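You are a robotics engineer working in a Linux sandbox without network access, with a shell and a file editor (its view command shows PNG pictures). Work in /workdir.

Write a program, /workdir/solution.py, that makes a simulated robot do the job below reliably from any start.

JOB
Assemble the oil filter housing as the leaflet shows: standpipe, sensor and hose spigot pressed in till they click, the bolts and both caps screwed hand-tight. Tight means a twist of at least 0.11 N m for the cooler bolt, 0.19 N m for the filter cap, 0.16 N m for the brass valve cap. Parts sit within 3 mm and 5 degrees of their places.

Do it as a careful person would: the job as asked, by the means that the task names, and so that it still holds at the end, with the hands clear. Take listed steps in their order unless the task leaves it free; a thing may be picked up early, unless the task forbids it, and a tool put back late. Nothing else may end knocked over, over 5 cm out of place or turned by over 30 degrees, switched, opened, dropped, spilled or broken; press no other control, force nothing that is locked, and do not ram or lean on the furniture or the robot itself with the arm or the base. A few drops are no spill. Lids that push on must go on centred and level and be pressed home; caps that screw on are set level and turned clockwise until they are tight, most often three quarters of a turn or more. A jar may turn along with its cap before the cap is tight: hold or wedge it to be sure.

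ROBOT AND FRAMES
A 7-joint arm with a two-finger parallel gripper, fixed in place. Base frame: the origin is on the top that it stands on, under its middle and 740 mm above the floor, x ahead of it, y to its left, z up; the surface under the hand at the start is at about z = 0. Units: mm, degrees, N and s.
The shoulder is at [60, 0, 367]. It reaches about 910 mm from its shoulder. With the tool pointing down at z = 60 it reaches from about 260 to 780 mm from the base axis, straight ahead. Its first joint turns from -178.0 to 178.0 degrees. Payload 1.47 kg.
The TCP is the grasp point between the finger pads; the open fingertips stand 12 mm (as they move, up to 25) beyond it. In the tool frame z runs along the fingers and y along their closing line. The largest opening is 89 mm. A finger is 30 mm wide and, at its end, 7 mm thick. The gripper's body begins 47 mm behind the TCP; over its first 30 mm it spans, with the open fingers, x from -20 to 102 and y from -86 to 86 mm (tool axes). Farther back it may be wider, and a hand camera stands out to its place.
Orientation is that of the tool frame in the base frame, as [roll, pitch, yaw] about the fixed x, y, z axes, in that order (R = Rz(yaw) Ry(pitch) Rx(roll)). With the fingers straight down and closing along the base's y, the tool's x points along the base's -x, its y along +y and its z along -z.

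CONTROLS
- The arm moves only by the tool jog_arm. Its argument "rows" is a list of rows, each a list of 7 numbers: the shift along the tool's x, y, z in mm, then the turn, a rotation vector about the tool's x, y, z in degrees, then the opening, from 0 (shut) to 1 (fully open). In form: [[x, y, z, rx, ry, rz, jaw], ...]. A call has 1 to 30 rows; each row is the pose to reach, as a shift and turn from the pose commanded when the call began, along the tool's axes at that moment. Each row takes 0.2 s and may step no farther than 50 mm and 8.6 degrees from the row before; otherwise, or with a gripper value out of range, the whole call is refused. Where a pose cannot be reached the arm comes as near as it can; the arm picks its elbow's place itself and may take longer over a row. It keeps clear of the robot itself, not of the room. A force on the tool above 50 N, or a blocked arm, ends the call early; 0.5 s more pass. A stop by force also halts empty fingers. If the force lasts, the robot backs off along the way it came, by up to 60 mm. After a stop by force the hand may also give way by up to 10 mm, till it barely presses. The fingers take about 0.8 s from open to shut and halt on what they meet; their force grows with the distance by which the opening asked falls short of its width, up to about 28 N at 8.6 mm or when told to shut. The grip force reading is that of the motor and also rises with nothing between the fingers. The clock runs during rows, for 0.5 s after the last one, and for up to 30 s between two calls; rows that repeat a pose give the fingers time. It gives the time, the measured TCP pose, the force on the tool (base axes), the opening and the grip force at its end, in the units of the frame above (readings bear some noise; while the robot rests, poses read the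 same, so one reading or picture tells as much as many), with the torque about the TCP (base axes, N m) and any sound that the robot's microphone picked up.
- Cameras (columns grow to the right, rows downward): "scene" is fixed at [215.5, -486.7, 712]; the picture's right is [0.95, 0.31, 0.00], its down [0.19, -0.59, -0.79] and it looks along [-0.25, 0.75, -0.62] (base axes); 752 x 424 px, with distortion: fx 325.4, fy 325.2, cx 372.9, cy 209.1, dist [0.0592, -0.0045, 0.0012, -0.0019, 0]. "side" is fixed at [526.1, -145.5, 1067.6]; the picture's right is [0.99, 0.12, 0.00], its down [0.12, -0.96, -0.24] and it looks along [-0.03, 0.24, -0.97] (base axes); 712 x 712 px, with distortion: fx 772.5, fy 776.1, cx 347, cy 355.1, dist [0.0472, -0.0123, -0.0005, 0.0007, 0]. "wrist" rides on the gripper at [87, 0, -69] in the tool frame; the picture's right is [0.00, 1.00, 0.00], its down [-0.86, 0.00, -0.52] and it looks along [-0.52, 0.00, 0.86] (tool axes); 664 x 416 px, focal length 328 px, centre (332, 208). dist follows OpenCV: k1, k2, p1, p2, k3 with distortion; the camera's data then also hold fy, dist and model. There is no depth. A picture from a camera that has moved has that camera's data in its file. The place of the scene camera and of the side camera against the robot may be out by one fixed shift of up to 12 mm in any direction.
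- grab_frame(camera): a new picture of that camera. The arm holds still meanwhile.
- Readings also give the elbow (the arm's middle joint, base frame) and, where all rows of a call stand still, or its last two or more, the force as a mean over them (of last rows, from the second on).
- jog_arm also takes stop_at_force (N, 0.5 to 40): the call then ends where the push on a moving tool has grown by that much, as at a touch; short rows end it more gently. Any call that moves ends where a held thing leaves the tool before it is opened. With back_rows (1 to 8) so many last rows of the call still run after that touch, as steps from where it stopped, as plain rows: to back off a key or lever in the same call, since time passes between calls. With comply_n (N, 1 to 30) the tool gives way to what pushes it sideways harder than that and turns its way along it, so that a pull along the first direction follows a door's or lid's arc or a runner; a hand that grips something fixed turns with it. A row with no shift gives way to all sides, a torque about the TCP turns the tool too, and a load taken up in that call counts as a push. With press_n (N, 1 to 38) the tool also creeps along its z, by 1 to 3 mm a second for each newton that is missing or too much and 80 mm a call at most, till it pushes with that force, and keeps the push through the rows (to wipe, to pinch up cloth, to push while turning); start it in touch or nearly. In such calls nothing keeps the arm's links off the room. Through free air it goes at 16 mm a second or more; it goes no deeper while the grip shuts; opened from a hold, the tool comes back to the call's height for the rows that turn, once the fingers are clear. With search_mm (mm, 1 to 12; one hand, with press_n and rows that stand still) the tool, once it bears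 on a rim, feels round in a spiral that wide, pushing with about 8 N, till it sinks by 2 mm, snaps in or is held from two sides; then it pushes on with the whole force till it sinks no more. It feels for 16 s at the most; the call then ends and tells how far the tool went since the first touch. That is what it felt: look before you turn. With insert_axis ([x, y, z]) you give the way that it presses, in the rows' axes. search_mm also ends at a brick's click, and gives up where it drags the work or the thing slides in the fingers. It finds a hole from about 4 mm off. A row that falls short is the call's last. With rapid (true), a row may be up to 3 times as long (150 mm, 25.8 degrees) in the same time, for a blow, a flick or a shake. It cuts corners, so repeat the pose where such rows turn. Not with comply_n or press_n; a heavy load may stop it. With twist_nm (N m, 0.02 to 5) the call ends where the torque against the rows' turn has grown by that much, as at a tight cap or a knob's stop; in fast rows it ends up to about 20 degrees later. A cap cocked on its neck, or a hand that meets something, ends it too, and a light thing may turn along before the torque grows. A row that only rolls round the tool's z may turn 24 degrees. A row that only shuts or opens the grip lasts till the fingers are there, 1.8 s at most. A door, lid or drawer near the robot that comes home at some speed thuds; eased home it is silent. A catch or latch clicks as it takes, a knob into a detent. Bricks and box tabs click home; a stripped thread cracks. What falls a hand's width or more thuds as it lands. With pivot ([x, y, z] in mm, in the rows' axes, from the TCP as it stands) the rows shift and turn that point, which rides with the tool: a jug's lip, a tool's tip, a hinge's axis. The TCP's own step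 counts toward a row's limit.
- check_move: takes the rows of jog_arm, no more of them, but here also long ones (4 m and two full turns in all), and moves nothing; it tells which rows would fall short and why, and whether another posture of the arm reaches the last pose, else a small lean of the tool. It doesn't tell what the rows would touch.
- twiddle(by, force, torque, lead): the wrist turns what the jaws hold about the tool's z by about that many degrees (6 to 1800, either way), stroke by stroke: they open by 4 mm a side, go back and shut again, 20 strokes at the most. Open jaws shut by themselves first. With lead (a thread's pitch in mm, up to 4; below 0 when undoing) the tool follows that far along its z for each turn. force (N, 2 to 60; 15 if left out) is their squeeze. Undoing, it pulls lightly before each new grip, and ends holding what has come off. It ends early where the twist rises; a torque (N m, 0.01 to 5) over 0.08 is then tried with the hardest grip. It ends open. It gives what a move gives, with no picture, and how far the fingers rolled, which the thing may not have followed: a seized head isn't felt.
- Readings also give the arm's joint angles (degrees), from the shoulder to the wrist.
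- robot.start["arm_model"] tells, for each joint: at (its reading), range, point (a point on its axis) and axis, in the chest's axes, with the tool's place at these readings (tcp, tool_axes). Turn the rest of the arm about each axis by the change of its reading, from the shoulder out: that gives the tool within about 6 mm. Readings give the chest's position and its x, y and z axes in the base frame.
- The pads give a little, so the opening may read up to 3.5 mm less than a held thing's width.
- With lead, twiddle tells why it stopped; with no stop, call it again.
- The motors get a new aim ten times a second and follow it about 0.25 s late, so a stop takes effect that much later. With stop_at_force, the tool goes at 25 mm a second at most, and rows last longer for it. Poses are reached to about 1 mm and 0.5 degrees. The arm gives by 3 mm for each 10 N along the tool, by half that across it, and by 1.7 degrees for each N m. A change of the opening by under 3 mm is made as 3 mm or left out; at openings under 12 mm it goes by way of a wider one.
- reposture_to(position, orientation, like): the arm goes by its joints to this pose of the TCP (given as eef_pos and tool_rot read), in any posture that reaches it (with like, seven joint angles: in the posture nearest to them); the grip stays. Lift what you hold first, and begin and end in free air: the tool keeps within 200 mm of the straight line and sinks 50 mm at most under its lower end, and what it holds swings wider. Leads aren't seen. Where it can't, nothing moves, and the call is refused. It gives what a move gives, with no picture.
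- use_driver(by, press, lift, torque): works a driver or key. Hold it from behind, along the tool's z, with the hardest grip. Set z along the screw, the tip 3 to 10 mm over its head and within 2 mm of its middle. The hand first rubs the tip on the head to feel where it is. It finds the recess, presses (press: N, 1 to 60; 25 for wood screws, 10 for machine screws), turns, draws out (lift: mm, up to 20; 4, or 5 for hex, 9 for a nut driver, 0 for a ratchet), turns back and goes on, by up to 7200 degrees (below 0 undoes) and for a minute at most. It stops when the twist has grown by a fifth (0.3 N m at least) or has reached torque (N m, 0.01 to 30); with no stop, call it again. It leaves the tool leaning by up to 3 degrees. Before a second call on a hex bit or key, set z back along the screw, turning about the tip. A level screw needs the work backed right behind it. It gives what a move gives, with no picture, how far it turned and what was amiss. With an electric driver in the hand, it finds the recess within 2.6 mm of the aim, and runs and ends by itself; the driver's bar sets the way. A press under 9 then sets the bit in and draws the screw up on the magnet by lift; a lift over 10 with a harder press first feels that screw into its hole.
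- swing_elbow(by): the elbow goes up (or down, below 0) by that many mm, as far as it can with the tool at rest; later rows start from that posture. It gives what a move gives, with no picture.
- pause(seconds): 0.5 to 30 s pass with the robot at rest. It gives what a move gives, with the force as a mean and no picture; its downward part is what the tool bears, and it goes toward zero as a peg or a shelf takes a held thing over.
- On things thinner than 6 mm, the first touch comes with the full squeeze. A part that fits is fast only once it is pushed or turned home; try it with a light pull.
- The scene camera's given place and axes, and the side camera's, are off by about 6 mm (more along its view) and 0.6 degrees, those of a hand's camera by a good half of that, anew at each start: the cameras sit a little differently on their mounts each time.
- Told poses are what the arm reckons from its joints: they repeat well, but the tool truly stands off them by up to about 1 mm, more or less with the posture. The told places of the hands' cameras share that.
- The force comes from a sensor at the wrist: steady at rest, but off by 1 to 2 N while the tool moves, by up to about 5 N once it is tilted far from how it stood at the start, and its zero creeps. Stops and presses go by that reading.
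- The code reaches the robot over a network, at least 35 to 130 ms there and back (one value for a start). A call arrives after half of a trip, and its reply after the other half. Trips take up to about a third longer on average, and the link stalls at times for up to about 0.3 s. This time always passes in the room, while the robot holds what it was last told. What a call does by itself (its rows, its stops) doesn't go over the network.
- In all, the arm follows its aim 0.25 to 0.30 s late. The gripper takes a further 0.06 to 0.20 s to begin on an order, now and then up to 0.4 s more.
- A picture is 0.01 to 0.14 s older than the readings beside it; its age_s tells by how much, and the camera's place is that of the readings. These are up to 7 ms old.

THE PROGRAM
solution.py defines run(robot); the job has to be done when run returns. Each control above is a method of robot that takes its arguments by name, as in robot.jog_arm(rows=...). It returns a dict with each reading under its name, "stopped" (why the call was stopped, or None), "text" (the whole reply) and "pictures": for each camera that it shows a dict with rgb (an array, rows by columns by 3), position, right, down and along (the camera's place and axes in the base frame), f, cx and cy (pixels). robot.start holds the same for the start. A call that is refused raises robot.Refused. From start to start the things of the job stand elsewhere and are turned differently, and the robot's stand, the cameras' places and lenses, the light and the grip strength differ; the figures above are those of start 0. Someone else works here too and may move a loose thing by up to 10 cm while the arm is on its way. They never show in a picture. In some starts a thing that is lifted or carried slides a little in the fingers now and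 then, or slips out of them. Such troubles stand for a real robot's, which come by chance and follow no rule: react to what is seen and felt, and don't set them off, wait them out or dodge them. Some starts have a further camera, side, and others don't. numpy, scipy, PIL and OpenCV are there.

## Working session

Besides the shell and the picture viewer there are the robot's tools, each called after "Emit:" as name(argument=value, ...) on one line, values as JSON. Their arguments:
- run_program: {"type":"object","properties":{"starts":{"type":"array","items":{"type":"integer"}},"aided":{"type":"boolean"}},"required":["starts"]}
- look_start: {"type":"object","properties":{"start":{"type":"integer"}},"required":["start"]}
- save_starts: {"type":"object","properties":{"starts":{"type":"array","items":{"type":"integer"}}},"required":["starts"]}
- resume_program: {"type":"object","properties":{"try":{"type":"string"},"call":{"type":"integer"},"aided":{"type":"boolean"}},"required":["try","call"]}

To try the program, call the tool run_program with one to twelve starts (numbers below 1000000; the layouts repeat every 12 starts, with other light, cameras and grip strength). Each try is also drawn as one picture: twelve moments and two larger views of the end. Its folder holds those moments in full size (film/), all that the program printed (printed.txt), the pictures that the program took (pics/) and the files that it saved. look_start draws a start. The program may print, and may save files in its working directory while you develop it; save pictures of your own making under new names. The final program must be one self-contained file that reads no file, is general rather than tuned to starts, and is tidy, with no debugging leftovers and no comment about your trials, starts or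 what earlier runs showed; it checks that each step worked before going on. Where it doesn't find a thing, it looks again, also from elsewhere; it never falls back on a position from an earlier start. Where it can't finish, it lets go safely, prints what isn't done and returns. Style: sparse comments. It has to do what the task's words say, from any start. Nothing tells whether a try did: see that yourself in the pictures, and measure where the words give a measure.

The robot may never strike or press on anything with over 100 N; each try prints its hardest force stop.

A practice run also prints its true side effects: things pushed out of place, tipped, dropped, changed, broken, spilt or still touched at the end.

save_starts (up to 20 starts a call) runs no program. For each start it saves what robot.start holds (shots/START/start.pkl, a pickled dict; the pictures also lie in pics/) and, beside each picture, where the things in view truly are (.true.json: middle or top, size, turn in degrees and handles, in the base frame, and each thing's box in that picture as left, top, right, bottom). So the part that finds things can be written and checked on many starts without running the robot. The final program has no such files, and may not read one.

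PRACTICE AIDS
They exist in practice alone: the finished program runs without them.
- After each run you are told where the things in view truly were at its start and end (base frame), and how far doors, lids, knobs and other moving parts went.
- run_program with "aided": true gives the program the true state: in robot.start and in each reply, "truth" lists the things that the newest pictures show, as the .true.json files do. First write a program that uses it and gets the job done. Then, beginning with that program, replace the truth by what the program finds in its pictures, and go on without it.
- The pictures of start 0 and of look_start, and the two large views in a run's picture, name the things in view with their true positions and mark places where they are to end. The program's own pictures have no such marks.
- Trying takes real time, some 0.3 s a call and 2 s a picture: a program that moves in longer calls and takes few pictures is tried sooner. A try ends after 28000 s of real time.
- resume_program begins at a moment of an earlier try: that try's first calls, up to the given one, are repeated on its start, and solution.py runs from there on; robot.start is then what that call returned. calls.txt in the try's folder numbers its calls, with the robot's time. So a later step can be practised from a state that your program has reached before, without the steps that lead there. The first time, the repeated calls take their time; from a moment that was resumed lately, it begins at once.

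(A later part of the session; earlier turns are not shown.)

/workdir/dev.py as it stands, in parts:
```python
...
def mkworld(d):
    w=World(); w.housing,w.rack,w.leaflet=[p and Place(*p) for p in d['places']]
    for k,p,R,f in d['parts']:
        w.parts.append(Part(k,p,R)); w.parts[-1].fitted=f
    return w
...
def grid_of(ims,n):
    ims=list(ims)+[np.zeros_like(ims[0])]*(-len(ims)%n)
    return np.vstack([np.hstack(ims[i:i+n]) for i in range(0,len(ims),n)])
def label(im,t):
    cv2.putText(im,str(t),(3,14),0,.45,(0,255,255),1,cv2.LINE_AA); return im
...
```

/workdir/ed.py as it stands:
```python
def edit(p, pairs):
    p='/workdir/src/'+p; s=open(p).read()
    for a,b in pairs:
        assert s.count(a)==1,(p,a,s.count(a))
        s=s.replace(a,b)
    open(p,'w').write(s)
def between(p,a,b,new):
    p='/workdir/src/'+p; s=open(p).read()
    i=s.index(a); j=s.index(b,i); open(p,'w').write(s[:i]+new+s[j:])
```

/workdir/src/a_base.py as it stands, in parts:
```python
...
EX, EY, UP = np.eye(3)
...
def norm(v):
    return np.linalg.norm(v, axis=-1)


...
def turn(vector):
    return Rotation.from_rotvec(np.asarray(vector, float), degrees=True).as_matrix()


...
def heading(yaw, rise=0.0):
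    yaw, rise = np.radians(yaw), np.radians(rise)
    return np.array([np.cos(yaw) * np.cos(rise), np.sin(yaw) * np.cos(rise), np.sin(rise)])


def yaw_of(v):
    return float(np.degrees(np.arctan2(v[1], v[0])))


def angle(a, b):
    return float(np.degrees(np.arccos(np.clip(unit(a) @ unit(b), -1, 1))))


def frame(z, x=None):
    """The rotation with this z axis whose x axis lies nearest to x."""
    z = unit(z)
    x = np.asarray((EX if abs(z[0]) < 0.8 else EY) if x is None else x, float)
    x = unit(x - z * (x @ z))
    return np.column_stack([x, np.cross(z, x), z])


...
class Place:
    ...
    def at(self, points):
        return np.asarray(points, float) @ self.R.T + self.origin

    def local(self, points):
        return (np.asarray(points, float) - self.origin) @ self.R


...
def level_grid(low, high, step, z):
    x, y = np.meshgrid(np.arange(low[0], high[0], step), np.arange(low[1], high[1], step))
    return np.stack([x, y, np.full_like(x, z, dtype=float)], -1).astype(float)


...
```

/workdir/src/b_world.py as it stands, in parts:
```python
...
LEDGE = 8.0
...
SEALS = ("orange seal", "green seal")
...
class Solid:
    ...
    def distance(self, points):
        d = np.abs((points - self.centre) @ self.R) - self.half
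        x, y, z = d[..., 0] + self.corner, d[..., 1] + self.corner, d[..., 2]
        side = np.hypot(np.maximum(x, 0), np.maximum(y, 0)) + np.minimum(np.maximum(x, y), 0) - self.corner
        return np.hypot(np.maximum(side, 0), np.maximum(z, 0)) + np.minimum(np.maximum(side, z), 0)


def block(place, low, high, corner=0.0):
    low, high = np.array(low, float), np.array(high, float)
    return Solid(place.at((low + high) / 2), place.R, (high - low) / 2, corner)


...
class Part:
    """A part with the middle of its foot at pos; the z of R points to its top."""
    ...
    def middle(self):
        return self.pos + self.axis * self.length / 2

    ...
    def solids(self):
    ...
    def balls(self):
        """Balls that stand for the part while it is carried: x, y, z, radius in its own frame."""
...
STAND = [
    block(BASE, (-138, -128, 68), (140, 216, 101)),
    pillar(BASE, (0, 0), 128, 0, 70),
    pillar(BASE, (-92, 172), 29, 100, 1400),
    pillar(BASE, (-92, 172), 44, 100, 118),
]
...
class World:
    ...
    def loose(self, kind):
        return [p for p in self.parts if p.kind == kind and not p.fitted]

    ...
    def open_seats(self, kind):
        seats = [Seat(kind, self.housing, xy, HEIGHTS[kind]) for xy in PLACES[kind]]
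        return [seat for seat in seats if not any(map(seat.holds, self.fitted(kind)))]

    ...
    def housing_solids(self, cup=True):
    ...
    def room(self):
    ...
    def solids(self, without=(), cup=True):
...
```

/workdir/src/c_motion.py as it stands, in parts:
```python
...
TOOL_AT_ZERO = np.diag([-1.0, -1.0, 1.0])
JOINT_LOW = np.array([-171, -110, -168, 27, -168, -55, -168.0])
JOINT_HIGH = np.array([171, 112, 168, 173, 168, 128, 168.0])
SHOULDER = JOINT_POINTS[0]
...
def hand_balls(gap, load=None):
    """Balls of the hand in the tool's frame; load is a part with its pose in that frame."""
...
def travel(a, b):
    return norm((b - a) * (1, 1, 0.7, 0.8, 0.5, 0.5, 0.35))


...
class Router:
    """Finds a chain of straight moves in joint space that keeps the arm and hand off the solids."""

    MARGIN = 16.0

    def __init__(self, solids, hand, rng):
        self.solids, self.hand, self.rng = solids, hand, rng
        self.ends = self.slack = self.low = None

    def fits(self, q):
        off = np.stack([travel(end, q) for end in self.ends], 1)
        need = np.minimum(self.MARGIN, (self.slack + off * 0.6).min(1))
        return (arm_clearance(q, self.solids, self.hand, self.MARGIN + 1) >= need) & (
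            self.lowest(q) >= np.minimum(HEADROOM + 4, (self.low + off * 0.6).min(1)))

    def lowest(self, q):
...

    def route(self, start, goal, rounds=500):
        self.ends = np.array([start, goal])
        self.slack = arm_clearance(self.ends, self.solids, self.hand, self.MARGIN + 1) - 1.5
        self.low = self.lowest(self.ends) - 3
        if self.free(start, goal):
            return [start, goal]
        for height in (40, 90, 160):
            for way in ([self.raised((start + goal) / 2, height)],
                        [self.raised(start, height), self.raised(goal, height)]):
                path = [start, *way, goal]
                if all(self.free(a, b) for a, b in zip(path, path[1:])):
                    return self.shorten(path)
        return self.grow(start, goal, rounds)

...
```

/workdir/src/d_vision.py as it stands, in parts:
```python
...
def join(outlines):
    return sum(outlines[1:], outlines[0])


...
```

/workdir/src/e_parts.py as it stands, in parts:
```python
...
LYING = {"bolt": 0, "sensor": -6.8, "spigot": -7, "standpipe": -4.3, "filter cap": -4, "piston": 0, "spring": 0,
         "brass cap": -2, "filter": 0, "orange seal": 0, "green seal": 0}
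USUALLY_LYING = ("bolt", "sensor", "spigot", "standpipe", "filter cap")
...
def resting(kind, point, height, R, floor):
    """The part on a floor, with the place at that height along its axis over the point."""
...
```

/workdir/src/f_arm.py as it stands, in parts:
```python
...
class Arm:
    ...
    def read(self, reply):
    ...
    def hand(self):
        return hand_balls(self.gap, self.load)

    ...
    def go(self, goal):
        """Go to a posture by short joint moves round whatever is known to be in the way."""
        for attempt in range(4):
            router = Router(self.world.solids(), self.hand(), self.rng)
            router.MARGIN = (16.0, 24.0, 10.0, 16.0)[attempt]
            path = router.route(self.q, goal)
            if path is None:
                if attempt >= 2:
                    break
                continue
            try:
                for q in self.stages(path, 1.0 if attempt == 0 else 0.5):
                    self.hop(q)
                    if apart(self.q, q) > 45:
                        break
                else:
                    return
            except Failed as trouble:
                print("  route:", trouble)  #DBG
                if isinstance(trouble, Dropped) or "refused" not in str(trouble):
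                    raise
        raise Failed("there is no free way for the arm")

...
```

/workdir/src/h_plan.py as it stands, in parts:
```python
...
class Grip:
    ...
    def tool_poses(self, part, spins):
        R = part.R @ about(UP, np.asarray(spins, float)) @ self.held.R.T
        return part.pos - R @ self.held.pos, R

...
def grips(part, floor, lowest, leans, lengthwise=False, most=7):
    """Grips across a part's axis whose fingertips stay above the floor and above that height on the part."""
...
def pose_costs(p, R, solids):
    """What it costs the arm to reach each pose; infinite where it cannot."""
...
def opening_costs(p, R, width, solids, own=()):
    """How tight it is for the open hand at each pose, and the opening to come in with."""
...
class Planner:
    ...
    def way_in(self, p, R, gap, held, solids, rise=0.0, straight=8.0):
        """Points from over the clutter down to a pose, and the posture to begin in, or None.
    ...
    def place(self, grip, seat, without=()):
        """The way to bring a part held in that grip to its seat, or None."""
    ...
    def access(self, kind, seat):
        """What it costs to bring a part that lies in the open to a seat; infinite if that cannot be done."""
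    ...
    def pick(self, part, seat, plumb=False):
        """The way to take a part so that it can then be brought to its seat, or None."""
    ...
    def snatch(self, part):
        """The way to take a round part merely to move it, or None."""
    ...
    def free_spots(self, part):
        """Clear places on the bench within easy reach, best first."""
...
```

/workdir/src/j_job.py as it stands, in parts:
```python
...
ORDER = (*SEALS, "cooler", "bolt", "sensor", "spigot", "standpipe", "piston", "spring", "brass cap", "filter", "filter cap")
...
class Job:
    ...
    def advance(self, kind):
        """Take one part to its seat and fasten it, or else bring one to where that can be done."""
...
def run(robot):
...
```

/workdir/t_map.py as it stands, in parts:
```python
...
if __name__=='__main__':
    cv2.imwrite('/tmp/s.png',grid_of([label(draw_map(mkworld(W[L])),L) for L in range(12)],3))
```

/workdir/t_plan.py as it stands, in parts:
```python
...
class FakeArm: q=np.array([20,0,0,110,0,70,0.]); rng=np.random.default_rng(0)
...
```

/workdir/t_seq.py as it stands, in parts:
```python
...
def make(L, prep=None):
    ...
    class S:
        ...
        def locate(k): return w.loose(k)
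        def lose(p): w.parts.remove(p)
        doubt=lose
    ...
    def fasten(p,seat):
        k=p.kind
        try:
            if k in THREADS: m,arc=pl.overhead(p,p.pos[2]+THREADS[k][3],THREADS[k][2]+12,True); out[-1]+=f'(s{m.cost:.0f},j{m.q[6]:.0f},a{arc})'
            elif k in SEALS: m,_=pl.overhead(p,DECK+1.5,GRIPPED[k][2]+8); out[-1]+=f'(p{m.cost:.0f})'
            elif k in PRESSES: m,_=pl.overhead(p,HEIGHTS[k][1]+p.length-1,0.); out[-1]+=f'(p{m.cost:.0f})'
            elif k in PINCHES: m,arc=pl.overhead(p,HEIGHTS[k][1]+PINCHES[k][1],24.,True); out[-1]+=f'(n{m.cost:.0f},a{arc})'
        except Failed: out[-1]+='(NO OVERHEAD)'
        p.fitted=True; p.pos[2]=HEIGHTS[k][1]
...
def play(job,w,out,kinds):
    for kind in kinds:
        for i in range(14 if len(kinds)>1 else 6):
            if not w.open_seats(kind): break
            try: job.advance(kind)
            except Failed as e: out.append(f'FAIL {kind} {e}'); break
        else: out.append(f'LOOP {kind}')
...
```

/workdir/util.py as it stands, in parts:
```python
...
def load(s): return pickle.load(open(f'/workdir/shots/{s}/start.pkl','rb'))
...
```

```bash
cd /workdir && export OMP_NUM_THREADS=1; python3 - <<'E'
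from ed import *
edit('c_motion.py',[("JOINT_LOW = np.array([-171, -110,","JOINT_LOW = np.array([-171, -45,")])
E
sed -i 's/pl.overhead(p,HEIGHTS\[k\]\[1\]+PINCHES\[k\]\[1\],24.,True)/pl.overhead(p,PINCHES[k][1],24.,True)/; s/def lose(p): w.parts.remove(p)/def lose(p,*a): w.parts.remove(p)/' t_seq.py
cat > t_route.py <<'E'
exec(open('/workdir/dev.py').read())
def one(run):
    D=[]
    with open(run+'/views.pkl','rb') as f:
        try:
            while True:
                e=pickle.load(f); e['picture']=None; D.append(e)
        except EOFError: pass
    bad=[];n=0;T=time.process_time();rng=np.random.default_rng(0)
    for a,b in list(zip(D,D[1:]))[:130]:
        if travel(a['q'],b['q'])<60 or min(a['q'][1],b['q'][1])<-45: continue
        w=mkworld(b); n+=1
        for att,m in enumerate((16,24,10)):
            r=Router(w.solids(),hand_balls(b['gap'],b['load'] and Part(*b['load'])),rng); r.MARGIN=m
            if r.route(a['q'],b['q']) is not None: break
        else: att=9
        if att: bad.append((b['call'],att))
    return run[-11:],n,bad,round(time.process_time()-T)
if __name__=='__main__':
    from multiprocessing import Pool
    for l in Pool(2).imap(one,sum((glob.glob('runs/'+a+'*') for a in sys.argv[1:]),[])): print(l,flush=True)
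E
timeout 550 python3 t_route.py 030 029_start68 028_start56 028_start57
```

```text
('030_start80', 38, [(37, 2)], 7)
('030_start76', 33, [], 1)
('030_start73', 37, [], 2)
('030_start78', 32, [], 2)
('030_start74', 38, [], 1)
('030_start72', 37, [], 1)
('030_start79', 50, [(88, 1), (101, 2)], 7)
('030_start82', 40, [], 2)
('030_start77', 39, [], 1)
('030_start81', 43, [], 1)
('030_start83', 39, [], 1)
('030_start75', 40, [], 2)
('029_start68', 52, [(45, 2), (135, 1), (329, 2), (450, 1), (488, 1), (505, 1), (723, 1)], 41)
('028_start56', 32, [], 4)
('028_start57', 55, [], 3)
```

```bash
cd /workdir && export OMP_NUM_THREADS=1; python3 - <<'E'
from ed import *
edit('f_arm.py',[('''        for attempt in range(4):
            router = Router(self.world.solids(), self.hand(), self.rng)
            router.MARGIN = (16.0, 24.0, 10.0, 16.0)[attempt]
            path = router.route(self.q, goal)
            if path is None:
                if attempt >= 2:
                    break
                continue
''','''        for attempt, margin in enumerate((16.0, 24.0, 10.0, 12.0)):
            path = Router(self.world.solids(), self.hand(), self.rng, margin).route(self.q, goal)
            if path is None:
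                continue
''')])
edit('c_motion.py',[('''    MARGIN = 16.0

    def __init__(self, solids, hand, rng):
        self.solids, self.hand, self.rng = solids, hand, rng
''','''    def __init__(self, solids, hand, rng, margin):
        self.solids, self.hand, self.rng, self.margin = solids, hand, rng, margin
'''),("def route(self, start, goal, rounds=500):","def route(self, start, goal, rounds=600):")])
E
sed -i 's/self\.MARGIN/self.margin/g' src/c_motion.py; sed -i 's/,rng); r.MARGIN=m/,rng,m)/' t_route.py
cat > t_rand.py <<'E'
exec(open('/workdir/t_seq.py').read().split("def one(L):\n    T=")[0])
RANGE={'bolt':(-150,440,-260,270),'cooler':(-420,0,-240,150),'filter':(-320,20,-190,180),'filter cap':(-460,-120,-150,280),'sensor':(-90,420,-220,160),'spigot':(-50,380,-210,160),'standpipe':(-110,420,-260,170)}
def scatter(w,seed):
    rng=np.random.default_rng(seed); old=[p for p in w.parts if p.kind in RANGE]; w.parts=[p for p in w.parts if p.kind not in RANGE]
    for p in sorted(old,key=lambda p:-p.radius):
        x0,x1,y0,y1=RANGE[p.kind]
        for _ in range(2000):
            c=w.housing.at([rng.uniform(x0,x1),rng.uniform(y0,y1),0]); yaw=rng.uniform(0,360)
            R=frame(heading(yaw,(rng.choice([-12,15]) if p.kind=='bolt' else LYING[p.kind])),UP) if p.kind in USUALLY_LYING else turn(UP*yaw)
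            floor=LEDGE if w.floor(c)==LEDGE and p.kind in('bolt','sensor','spigot') else 0
            q=resting(p.kind,c,p.length/2,R,floor); b=q.balls(); pts=b[:,:3]@q.R.T+q.pos+UP*.5
            if p.kind=='cooler': pts=np.vstack([pts,pts*(1,1,0)+UP*40]); rad=4.5
            else: rad=b[:,3]
            if not 190<norm((c-SHOULDER)[:2])<(835 if p.kind!='filter cap' else 760): continue
            if w.leaflet is not None and w.leaflet.local(c)[1]>0 and abs(w.leaflet.local(c)[0])<230: continue
            if min((s.distance(pts)-rad).min() for s in w.solids())>-0.3: break
        w.parts.append(q)
def one(seed):
    T=time.process_time(); job,w,out=make(seed%12); scatter(w,seed); pl=job.planner; FakeArm.rng=np.random.default_rng(seed)
    drag=job.drag
    def drag2(p,m,shift):
        s=pl.snatch(p) if p.kind!='cooler' else None; where=w.housing.local(p.middle).round(); r=norm((p.middle-SHOULDER)[:2]); drag(p,m,shift); out[-1]=f'[DRAG {p.kind} at {where} r{r:.0f} snatch {s and round(s.cost,1)} shift {(w.housing.R.T@shift).round()[:2]}]'
    job.drag=drag2
    try: play(job,w,out,ORDER)
    except Exception as e: out.append(f'CRASH {e!r}')
    bad=[o for o in out if any(k in o for k in('DRAG','FAIL','LOOP','CRASH','NO OVER'))]
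    if any('FAIL' in o or 'LOOP' in o for o in bad): bad.append('left: '+' '.join(f'{p.kind}{w.housing.local(p.middle).round()}r{norm((p.middle-SHOULDER)[:2]):.0f}' for p in w.parts if not p.fitted))
    return f'{seed} L{seed%12} ({time.process_time()-T:.0f}s) fetches {sum(">" in o for o in out)} '+' '.join(bad)
if __name__=='__main__':
    from multiprocessing import Pool
    seeds=range(int(sys.argv[1]),int(sys.argv[2])) if sys.argv[1]!='-' else [int(a) for a in sys.argv[2:]]
    for l in Pool(2).imap(one,seeds): print(l,flush=True)
E
timeout 3000 python3 t_rand.py 0 72 > /tmp/rand0.txt 2>&1 &
sleep 560; cat /tmp/rand0.txt
```

```text
0 L0 (24s) fetches 4 [DRAG cooler at [-413.   77.   24.] r262 snatch None shift [30. -0.]] [DRAG cooler at [-383.   77.   24.] r261 snatch None shift [30. -0.]] [DRAG bolt at [ -9. 205.   7.] r548 snatch 8.0 shift [-47. -18.]]
1 L1 (28s) fetches 4 [DRAG bolt at [346.  10.   7.] r740 snatch None shift [  5. -75.]]
2 L2 (20s) fetches 3 
3 L3 (20s) fetches 2 
4 L4 (28s) fetches 5 [DRAG cooler at [-386.   -3.   23.] r232 snatch None shift [30. -0.]] [DRAG cooler at [-356.   -3.   23.] r235 snatch None shift [30. -0.]]
5 L5 (25s) fetches 5 FAIL filter cap the part is out of the hand's reach left: 
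6 L6 (21s) fetches 3 
7 L7 (37s) fetches 4 [DRAG cooler at [-418.   80.   23.] r276 snatch None shift [30.  0.]] [DRAG cooler at [-388.   80.   23.] r270 snatch None shift [30.  0.]] [DRAG cooler at [-358.   80.   23.] r267 snatch None shift [-15.  26.]] [DRAG bolt at [349. 241.   7.] r814 snatch 10.2 shift [-25.  17.]] [DRAG bolt at [324. 258.   7.] r803 snatch 8.1 shift [-25.  17.]] [DRAG bolt at [299. 275.   7.] r792 snatch 9.0 shift [-25.  17.]] [DRAG bolt at [274. 292.   7.] r782 snatch None shift [ 25. -17.]] [DRAG bolt at [299. 275.   7.] r792 snatch 10.3 shift [-25.  17.]] [DRAG bolt at [274. 292.   7.] r782 snatch 9.7 shift [ 25. -17.]] [DRAG bolt at [299. 275.   7.] r792 snatch 11.2 shift [-25.  17.]] LOOP bolt left: bolt[274. 292.   7.]r782
8 L8 (27s) fetches 4 FAIL filter cap the part is out of the hand's reach left: 
9 L9 (26s) fetches 6 
10 L10 (19s) fetches 3 [DRAG cooler at [-357.  -40.   23.] r294 snatch None shift [30.  0.]] [DRAG cooler at [-327.  -40.   23.] r279 snatch None shift [ 8. 29.]]
11 L11 (26s) fetches 5 FAIL cooler the part is out of the hand's reach [DRAG bolt at [ 378. -246.    7.] r823 snatch 6.9 shift [-10.  28.]] left: 
12 L0 (21s) fetches 3 [DRAG bolt at [-102.  216.    7.] r496 snatch None shift [-72. -19.]]
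13 L1 (20s) fetches 3 
14 L2 (15s) fetches 1 FAIL bolt the part is out of the hand's reach left: 
15 L3 (28s) fetches 4 [DRAG bolt at [  75. -222.   10.] r439 snatch None shift [-21.  46.]]
16 L4 (25s) fetches 4 [DRAG bolt at [ 414. -213.    7.] r810 snatch 5.7 shift [-27. -42.]] [DRAG spigot at [323. 124.  12.] r803 snatch 6.2 shift [-73.  18.]]
17 L5 (19s) fetches 2 [DRAG filter cap at [-335.  -58.   31.] r230 snatch None shift [-56.  49.]]
18 L6 (16s) fetches 1 
19 L7 (22s) fetches 4 
20 L8 (21s) fetches 3 FAIL cooler the part is out of the hand's reach left: 
21 L9 (16s) fetches 2 
22 L10 (17s) fetches 2 FAIL filter cap the part is out of the hand's reach left: 
23 L11 (27s) fetches 4 [DRAG cooler at [-372.   15.   23.] r260 snatch None shift [-26. -15.]] [DRAG cooler at [-398.   -0.   23.] r239 snatch None shift [-21.  21.]] [DRAG cooler at [-419.   21.   23.] r257 snatch None shift [-15.  26.]] [DRAG standpipe at [ 388. -254.   13.] r833 snatch 6.4 shift [-14.  26.]]
24 L0 (23s) fetches 4 
25 L1 (25s) fetches 4 
26 L2 (74s) fetches 14 [DRAG sensor at [ 126. -235.   11.] r500 snatch 2.0 shift [ 9. 28.]] [DRAG sensor at [ 126. -235.   11.] r500 snatch 1.8 shift [ 9. 28.]] [DRAG sensor at [ 126. -235.   11.] r500 snatch 1.9 shift [ 9. 28.]] [DRAG sensor at [ 126. -235.   11.] r500 snatch 1.9 shift [ 9. 28.]] LOOP sensor [DRAG spigot at [-23.  83.  12.] r509 snatch 2.8 shift [-11.  28.]] left: sensor[ 126. -235.   11.]r500
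27 L3 (29s) fetches 3 [DRAG bolt at [345. 244.   7.] r831 snatch 6.6 shift [ -1. -50.]] [DRAG bolt at [384. 157.   7.] r824 snatch 6.9 shift [-14. -74.]]
28 L4 (17s) fetches 2 
29 L5 (20s) fetches 3 
30 L6 (27s) fetches 4 [DRAG cooler at [-346.   83.   23.] r277 snatch None shift [-29.  -8.]] [DRAG bolt at [385. -49.   7.] r712 snatch 7.7 shift [27. 14.]]
31 L7 (17s) fetches 2 
32 L8 (32s) fetches 4 [DRAG cooler at [-353.  -17.   24.] r276 snatch None shift [-26.  15.]] [DRAG bolt at [156. 239.   7.] r665 snatch None shift [ 7. 29.]] [DRAG bolt at [163. 268.   7.] r692 snatch None shift [ 7. 29.]] [DRAG bolt at [170. 297.   7.] r719 snatch None shift [ -7. -29.]] [DRAG bolt at [163. 268.   7.] r692 snatch None shift [ 7. 29.]] [DRAG bolt at [170. 297.   7.] r719 snatch None shift [ -7. -29.]] [DRAG bolt at [163. 268.   7.] r692 snatch None shift [ 7. 29.]] [DRAG bolt at [170. 297.   7.] r719 snatch None shift [  1. -30.]] LOOP bolt FAIL standpipe the part is out of the hand's reach left: bolt[171. 267.   7.]r696
33 L9 (20s) fetches 3 [DRAG bolt at [353. 116.   7.] r805 snatch None shift [-73.  17.]]
34 L10 (17s) fetches 3 
35 L11 (26s) fetches 4 [DRAG bolt at [ 44. 166.   7.] r632 snatch 8.5 shift [-26. -16.]]
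36 L0 (40s) fetches 4 [DRAG standpipe at [366. 139.  13.] r827 snatch None shift [-15.  48.]] [DRAG standpipe at [352. 187.  13.] r834 snatch None shift [-16.  25.]] [DRAG standpipe at [336. 212.  13.] r832 snatch 4.8 shift [-16.  25.]] [DRAG standpipe at [320. 238.  13.] r831 snatch None shift [-16.  25.]] [DRAG standpipe at [304. 263.  13.] r830 snatch None shift [ 16. -25.]] [DRAG standpipe at [320. 238.  13.] r831 snatch None shift [-16.  25.]] [DRAG standpipe at [304. 263.  13.] r830 snatch None shift [ 16. -25.]] [DRAG standpipe at [320. 238.  13.] r831 snatch None shift [-16.  25.]] [DRAG standpipe at [304. 263.  13.] r830 snatch None shift [ 16. -25.]]
37 L1 (20s) fetches 2 
38 L2 (20s) fetches 3 FAIL bolt the part is out of the hand's reach left: 
39 L3 (19s) fetches 2 
40 L4 (22s) fetches 4 [DRAG cooler at [-395.   29.   24.] r264 snatch None shift [-15. -26.]] [DRAG cooler at [-410.    3.   24.] r238 snatch None shift [-29.   8.]] [DRAG cooler at [-439.   11.   24.] r250 snatch None shift [-26.  15.]]
41 L5 (15s) fetches 1 
42 L6 (26s) fetches 5 [DRAG cooler at [-271.  139.   24.] r333 snatch None shift [50. -0.]]
43 L7 (25s) fetches 3 [DRAG bolt at [119.  44.   7.] r517 snatch 4.7 shift [-16.  47.]] [DRAG sensor at [123. -62.  11.] r484 snatch 6.0 shift [-33. -67.]]
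```

```bash
sleep 330; tail -n +45 /tmp/rand0.txt | cut -c1-600
```

```text
44 L8 (37s) fetches 6 [DRAG bolt at [ 174. -235.    8.] r439 snatch 2.5 shift [-24. -17.]] [DRAG bolt at [ 174. -235.    8.] r439 snatch 2.6 shift [-24. -17.]] LOOP bolt FAIL filter cap the part is out of the hand's reach left: bolt[ 174. -235.    8.]r439
45 L9 (31s) fetches 6 [DRAG bolt at [-282.  101.    8.] r390 snatch 2.6 shift [-13.  27.]] [DRAG bolt at [-282.  101.    8.] r390 snatch 2.4 shift [-13.  27.]] LOOP bolt left: bolt[-295.  128.    8.]r416
46 L10 (22s) fetches 5 
47 L11 (19s) fetches 3 
48 L0 (15s) fetches 2 
49 L1 (21s) fetches 4 
50 L2 (16s) fetches 2 FAIL bolt the part is out of the hand's reach left: 
51 L3 (21s) fetches 4 
52 L4 (21s) fetches 3 FAIL cooler the part is out of the hand's reach left: 
53 L5 (22s) fetches 5 
54 L6 (19s) fetches 3 
55 L7 (23s) fetches 2 [DRAG cooler at [-306.   62.   24.] r251 snatch None shift [15. 26.]] [DRAG bolt at [-103.   62.   10.] r346 snatch 5.6 shift [-34.  37.]] [DRAG standpipe at [408.  99.  13.] r805 snatch 6.3 shift [-13.  27.]] [DRAG standpipe at [396. 126.  13.] r804 snatch 6.5 shift [-13.  27.]] [DRAG standpipe at [383. 153.  13.] r803 snatch 7.1 shift [-13.  27.]]
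56 L8 (15s) fetches 1 
57 L9 (43s) fetches 3 [DRAG standpipe at [367. 109.  13.] r814 snatch 6.5 shift [-0. 50.]] [DRAG standpipe at [367. 159.  13.] r839 snatch 7.6 shift [  0. -30.]] [DRAG standpipe at [367. 129.  13.] r823 snatch 6.1 shift [-0. 30.]] [DRAG standpipe at [367. 159.  13.] r839 snatch 8.8 shift [  0. -30.]] [DRAG standpipe at [367. 129.  13.] r823 snatch 7.5 shift [-0. 30.]] [DRAG standpipe at [367. 159.  13.] r839 snatch 7.3 shift [  0. -30.]] [DRAG standpipe at [367. 129.  13.] r823 snatch 5.5 shift [-0. 30.]] [DRAG standpipe at [367. 159.  13.] r839 snatch 8.2 shift [  0. -30.]] [DRAG standpipe at
58 L10 (14s) fetches 2 
59 L11 (20s) fetches 5 
60 L0 (14s) fetches 1 FAIL cooler the part is out of the hand's reach [DRAG bolt at [ 354. -100.    7.] r754 snatch 7.4 shift [-73. -15.]] left: 
61 L1 (30s) fetches 2 [DRAG bolt at [351. 133.   7.] r792 snatch None shift [ 24. -44.]] [DRAG bolt at [375.  89.   7.] r796 snatch 5.0 shift [ 15. -26.]] [DRAG bolt at [390.  63.   7.] r799 snatch 7.1 shift [-15.  26.]] [DRAG bolt at [375.  89.   7.] r796 snatch 8.7 shift [ 15. -26.]] [DRAG bolt at [390.  63.   7.] r799 snatch 6.5 shift [-15.  26.]] [DRAG bolt at [375.  89.   7.] r796 snatch 7.4 shift [ 15. -26.]] [DRAG bolt at [390.  63.   7.] r799 snatch 7.8 shift [-15.  26.]] [DRAG bolt at [375.  89.   7.] r796 snatch 5.1 shift [ 15. -26.]] [DRAG bolt at [390.  63.   7.] r799 snatch 8.8 sh
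62 L2 (23s) fetches 5 
63 L3 (23s) fetches 4 
64 L4 (21s) fetches 4 [DRAG bolt at [ 82. 259.  10.] r687 snatch 8.1 shift [27. 13.]]
65 L5 (29s) fetches 4 [DRAG cooler at [-400.  -38.   23.] r268 snatch None shift [30. -0.]] [DRAG cooler at [-370.  -38.   23.] r258 snatch None shift [30. -0.]] [DRAG cooler at [-340.  -38.   23.] r251 snatch None shift [21. 21.]] [DRAG cooler at [-319.  -17.   23.] r269 snatch None shift [ 0. 30.]]
66 L6 (20s) fetches 3 
67 L7 (26s) fetches 4 [DRAG cooler at [ -37. -153.   23.] r310 snatch None shift [-50.  -0.]]
68 L8 (19s) fetches 2 
69 L9 (22s) fetches 3 [DRAG cooler at [-112. -213.   24.] r244 snatch None shift [-30.   0.]] [DRAG bolt at [-73.  53.  15.] r434 snatch 7.0 shift [46. 19.]]
70 L10 (25s) fetches 5 FAIL bolt the part is out of the hand's reach left: 
71 L11 (24s) fetches 5 
```

```bash
cd /workdir && export OMP_NUM_THREADS=1; cat > t_tmp.py <<'E'
exec(open('/workdir/t_rand.py').read().split("def one(seed)")[0])
import matplotlib
E
python3 -c "import matplotlib" 2>&1; cat > t_draw.py <<'E'
exec(open('/workdir/t_rand.py').read().split("def one(seed)")[0])
def draw(w,mark=None,S=.32,title=''):
    g=level_grid((-600,-500),(1000,900),1/S,0); im=np.full(g.shape,255,np.uint8)
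    for z,c in ((90,(235,235,200)),(5,(190,190,190))):
        for s in w.room()+w.housing_solids()+[block(w.rack,(-27,-27,0),(189,183,26))]:
            im[s.distance(g+UP*z)<0]=c
    im[STAND[2].distance(g+UP*200)<0]=(90,0,0)
    for p in w.parts:
        for s in p.solids():
            im[s.distance(g+UP*p.middle[2])<1]=(0,0,255) if p.kind==mark else (0,120,0)
            if p.kind=='cooler': im[s.distance(g+UP*4)<1]=(0,0,255) if p.kind==mark else (0,120,0)
    im[abs(norm(g[...,:2]-SHOULDER[:2])-800)<2]=0
    return label(np.ascontiguousarray(im[::-1]),title)
if __name__=='__main__':
    ims=[]
    for a in sys.argv[1:]:
        seed,kind=a.split(':'); job,w,out=make(int(seed)%12); scatter(w,int(seed)); im=draw(w,kind.replace('_',' ')); cv2.putText(im,a,(3,16),0,.6,(0,0,0),1,cv2.LINE_AA); ims.append(im)
    cv2.imwrite('/tmp/s.png',grid_of(ims,4))
E
python3 t_draw.py 11:cooler 20:cooler 52:cooler 60:cooler 5:filter_cap 8:filter_cap 22:filter_cap 44:filter_cap 14:bolt 38:bolt 50:bolt 70:bolt 0:cooler 4:cooler 67:cooler 69:cooler
```

```text
Traceback (most recent call last):
  File "<string>", line 1, in <module>
    import matplotlib
ModuleNotFoundError: No module named 'matplotlib'
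```

View /tmp/s.png

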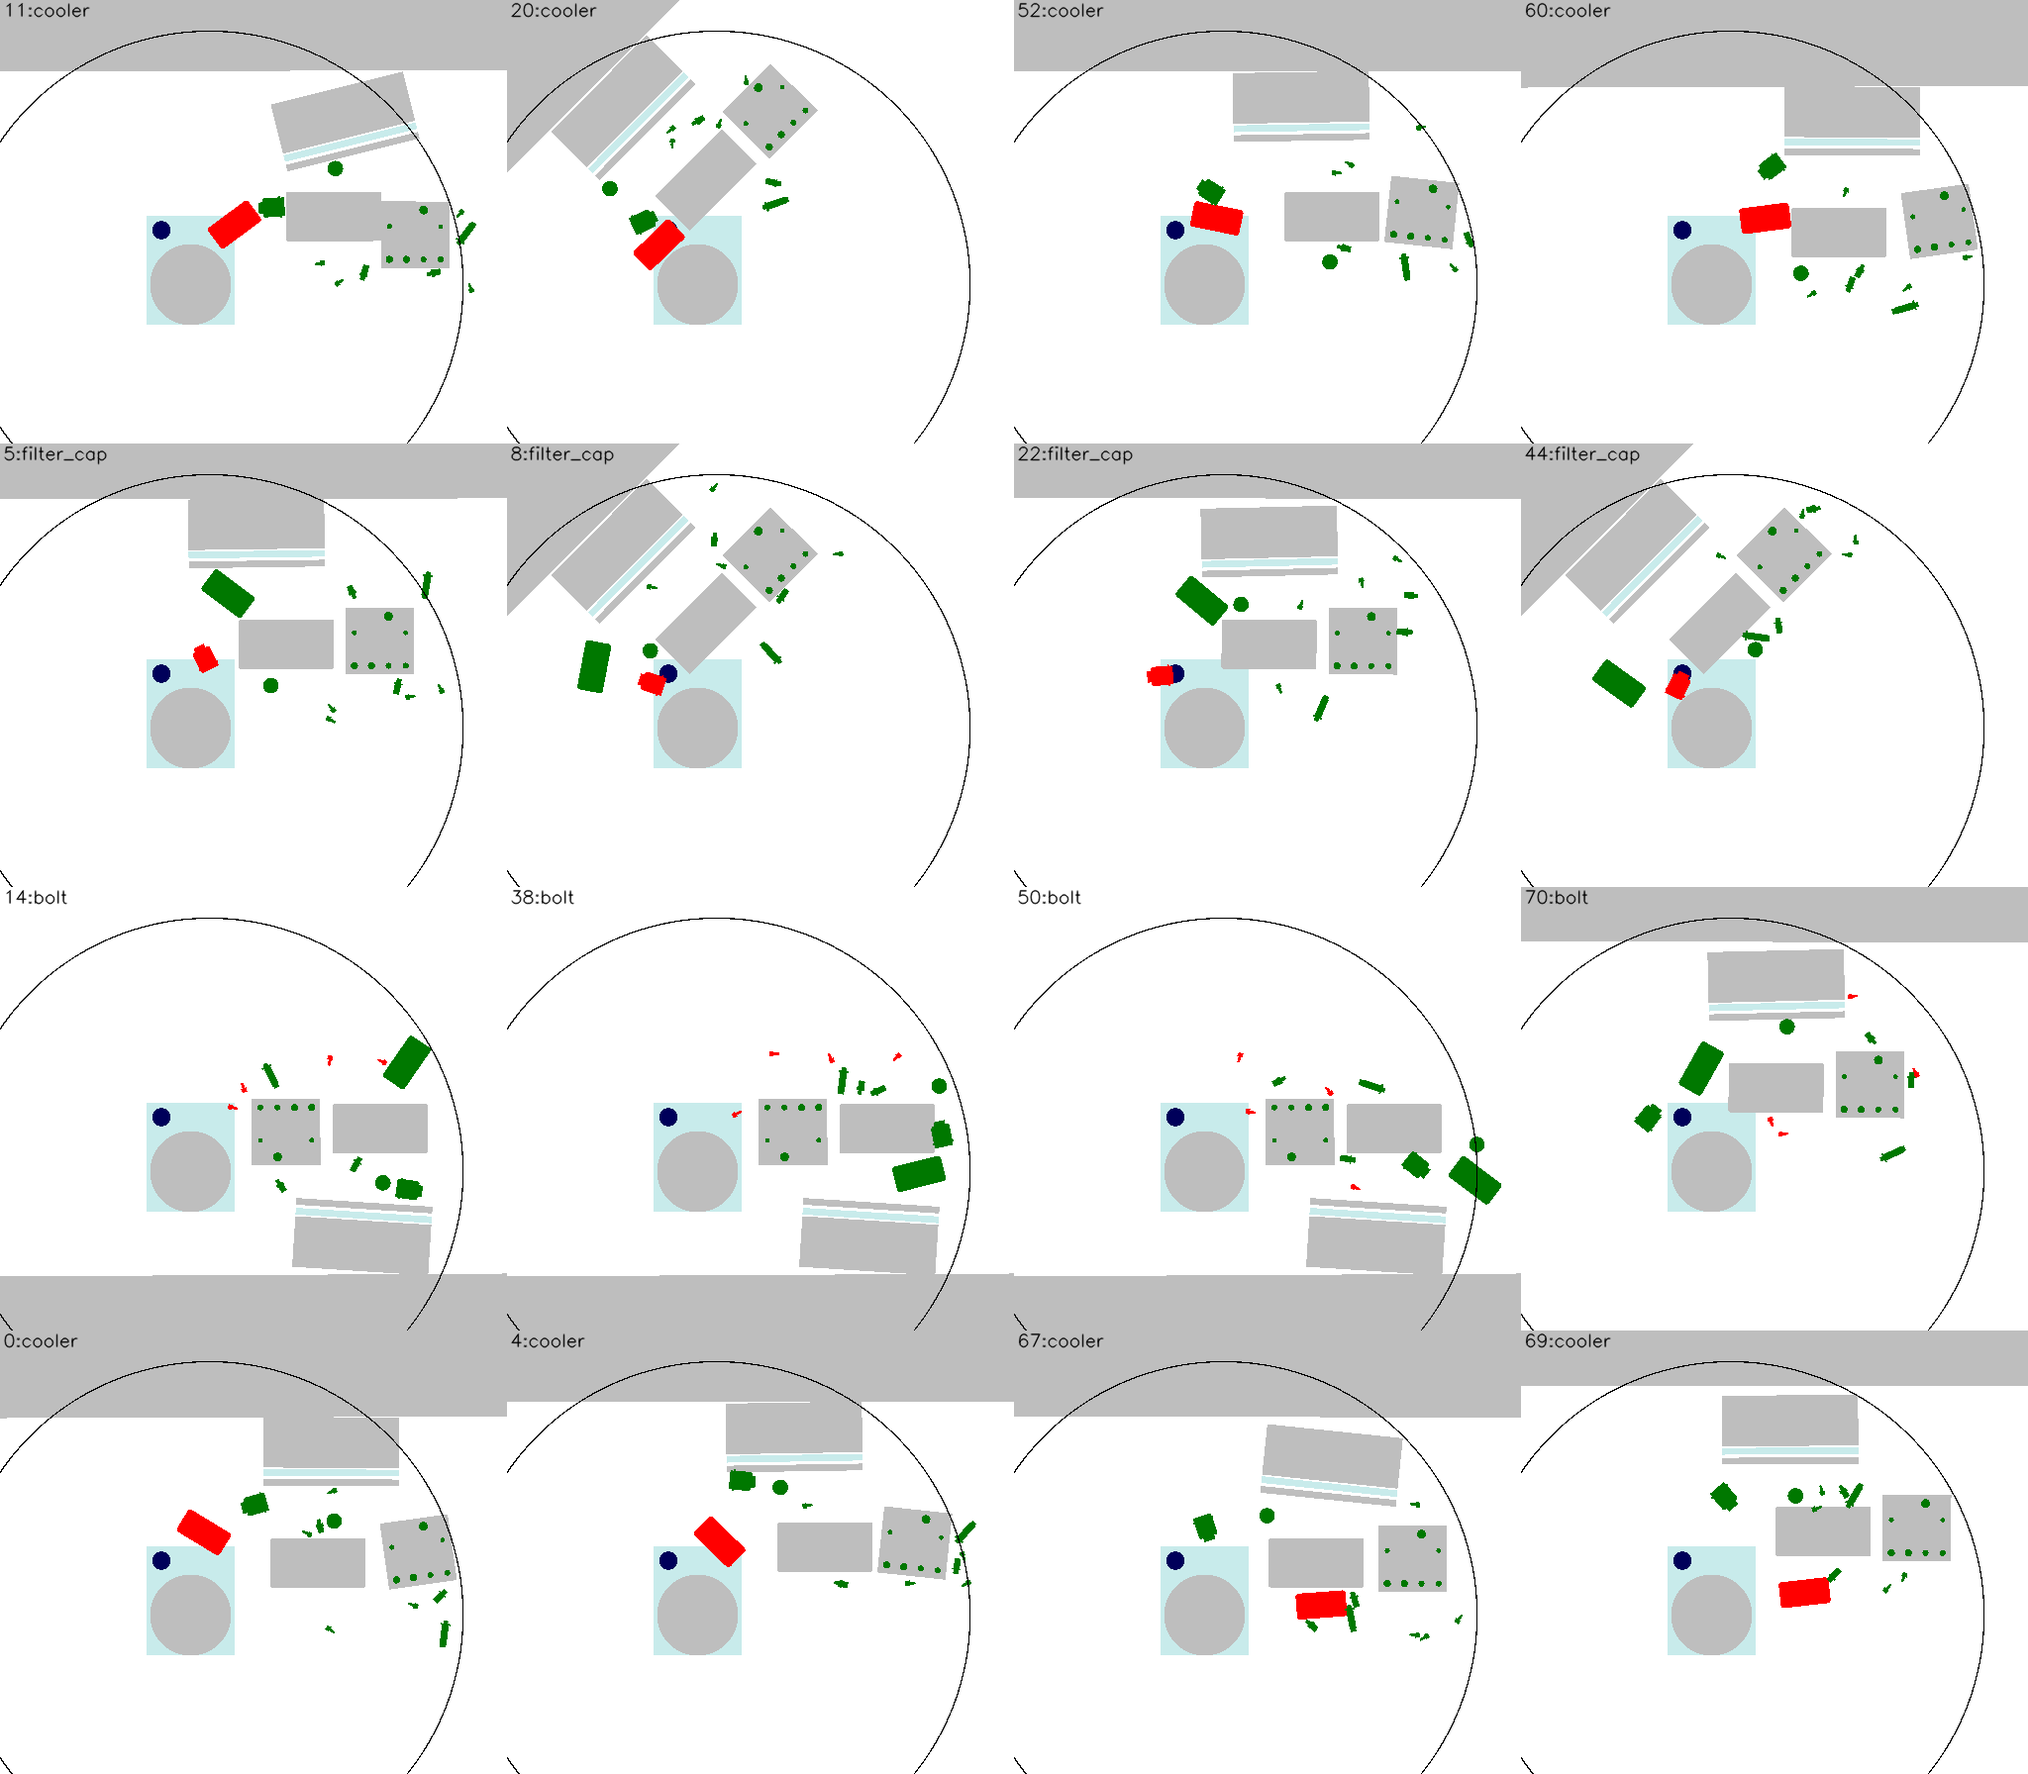

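```bash
cd /workdir && export OMP_NUM_THREADS=1; cat > t_tmp.py <<'E'
exec(open('/workdir/t_rand.py').read().split("def one(seed)")[0])
for seed in (69,67,42,55,30,10,0):
    job,w,out=make(seed%12); scatter(w,seed); play(job,w,out,SEALS); pl=job.planner
    part=w.loose('cooler')[0]; seat=w.open_seats('cooler')[0]; solids=w.solids([part])
    free=seat.rim+1.2-seat.part.pos[2]; leans=(0, 12, -12, 24, -24, 35, -35, 45, -45, 58)
    G=grips(part,0,(free,free),leans)+grips(part,0,(free,free),leans,True)
    n=np.zeros(5,int)
    for g in G:
        p,R=g.tool_poses(part,(0,180)); c,o=opening_costs(p,R,g.width,solids); n[0]+=2; n[1]+=np.isfinite(c).sum()
        pc=pose_costs(p,R,solids); ok=np.isfinite(c+pc); n[2]+=ok.sum()
        for i in np.flatnonzero(ok):
            if pl.way_in(p[i],R[i],o[i],g.held,solids): n[3]+=1; n[4]+=pl.place(g,seat,[part]) is not None if n[4]<3 else 0
    m=pl.pick(part,seat)
    print(seed,part.middle.round(),round(yaw_of(part.R[:,0])),n,m and m.cost)
E
python3 t_tmp.py
```

```text
69 [294.  71.  24.] 7 [274 256 236   0   0] None
67 [368.  32.  23.] 4 [274 244 225   0   0] None
42 [323. 205.  24.] -38 [274 224 219   0   0] None
55 [100. 248.  24.] -145 [274  36  29   0   0] None
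30 [230. 218.  24.] -35 [274 195 188   0   0] None
10 [-101.  246.   24.] 49 [274  33  33   0   0] None
0 [ 42. 261.  24.] -31 [274  69  69  13   3] None
```

```bash
cd /workdir && export OMP_NUM_THREADS=1; cat > t_tmp.py <<'E'
exec(open('/workdir/t_rand.py').read().split("def one(seed)")[0])
for seed in (69,67,42,55,30,10,0):
    job,w,out=make(seed%12); scatter(w,seed); play(job,w,out,SEALS); pl=job.planner
    part=w.loose('cooler')[0]; solids=w.solids([part]); b=part.balls(); pts=b[:,:3]@part.R.T+part.pos
    r=[]
    for s in solids:
        d=[(s.distance(pts+UP*z)-b[:,3]).min() for z in range(0,130,2)]
        if min(d)<5: r.append((s.centre.round().tolist(),round(d[0],1),round(min(d),1),2*int(np.argmin(d))))
    print(seed,r)
print('--- lay-down loops')
for seed,kind in ((26,'sensor'),(44,'bolt'),(45,'bolt')):
    job,w,out=make(seed%12); scatter(w,seed); play(job,w,out,ORDER[:ORDER.index(kind)]) ; 
    for i in range(9):
        if w.open_seats(kind): job.advance(kind)
    pl=job.planner; print(seed,out[-8:])
    for p in w.loose(kind):
        print([w.housing.local(s).round()[:2] for s in pl.free_spots(p)], [w.housing.local(s.part.pos).round() for s in w.open_seats(kind)], [pl.access(kind,s) for s in w.open_seats(kind)],[(m:=pl.pick(p,s)) and m.cost for s in w.open_seats(kind)], 90-angle(p.axis,UP))
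E
python3 t_tmp.py
```

```text
69 [([370.0, 109.0, 15.0], np.float64(2.6), np.float64(-1.9), 10), ([375.0, 114.0, 14.0], np.float64(1.8), np.float64(-2.5), 10)]
67 [([455.0, 30.0, 16.0], np.float64(6.1), np.float64(1.7), 12), ([456.0, 25.0, 16.0], np.float64(5.6), np.float64(1.6), 12), ([457.0, 19.0, 15.0], np.float64(-2.2), np.float64(-5.8), 10), ([463.0, -13.0, 13.0], np.float64(2.8), np.float64(-0.5), 10), ([322.0, -18.0, 14.0], np.float64(5.8), np.float64(3.0), 8), ([327.0, -23.0, 13.0], np.float64(5.7), np.float64(3.1), 8)]
42 [([230.0, 219.0, 28.0], np.float64(4.3), np.float64(-3.5), 36)]
55 [([1.0, 44.0, 84.0], np.float64(59.0), np.float64(-21.0), 80)]
30 [([343.0, 187.0, 31.0], np.float64(2.9), np.float64(-2.4), 40), ([335.0, 212.0, 29.0], np.float64(4.1), np.float64(-5.6), 28), ([333.0, 220.0, 28.0], np.float64(12.8), np.float64(3.0), 24)]
10 [([1.0, 44.0, 84.0], np.float64(59.0), np.float64(-21.0), 80), ([-92.0, 172.0, 750.0], np.float64(91.0), np.float64(-13.4), 106), ([-92.0, 172.0, 109.0], np.float64(91.0), np.float64(-13.0), 104)]
0 [([1.0, 44.0, 84.0], np.float64(59.0), np.float64(-21.0), 80)]
--- lay-down loops
26 ['senor:2>', 'DRAG sensor [ 9.45 28.47  0.  ] tilt 0', 'senor:2>', 'senor:2>', 'DRAG sensor [ 9.45 28.47  0.  ] tilt 0', 'senor:2>', 'senor:2>', 'DRAG sensor [ 9.45 28.47  0.  ] tilt 0']
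[array([ 126., -235.]), array([ 54., 125.]), array([ 390., -235.]), array([  30., -235.])] [array([-19., -68.,  31.])] [inf] [None] -6.800000000000011
44 ['cooer:1(p1)', 'bollt:3', 'bollt:2(s2,j-58,a360)', 'bollt:3(s2,j-3,a360)', 'bollt:4(s2,j-7,a360)', 'DRAG bolt [  7.41 -74.63   0.  ] tilt 0', 'bollt:2>', 'DRAG bolt [-24.37 -17.49   0.  ] tilt 0']
[array([ 174., -235.]), array([-330.,  101.]), array([-42., 125.]), array([-234.,  125.])] [array([-66., -28.,  44.])] [inf] [None] 0.0
45 ['cooer:1(p0)', 'bollt:3', 'bollt:2(s2,j6,a360)', 'bollt:2>', 'bollt:5(s1,j-5,a360)', 'bollt:4>', 'bollt:5(s2,j8,a360)', 'bollt:5>']
[array([-282.,  101.]), array([-162.,  125.]), array([ -42., -235.]), array([  6., 125.])] [array([-66., -28.,  44.])] [inf] [None] 0.0
```

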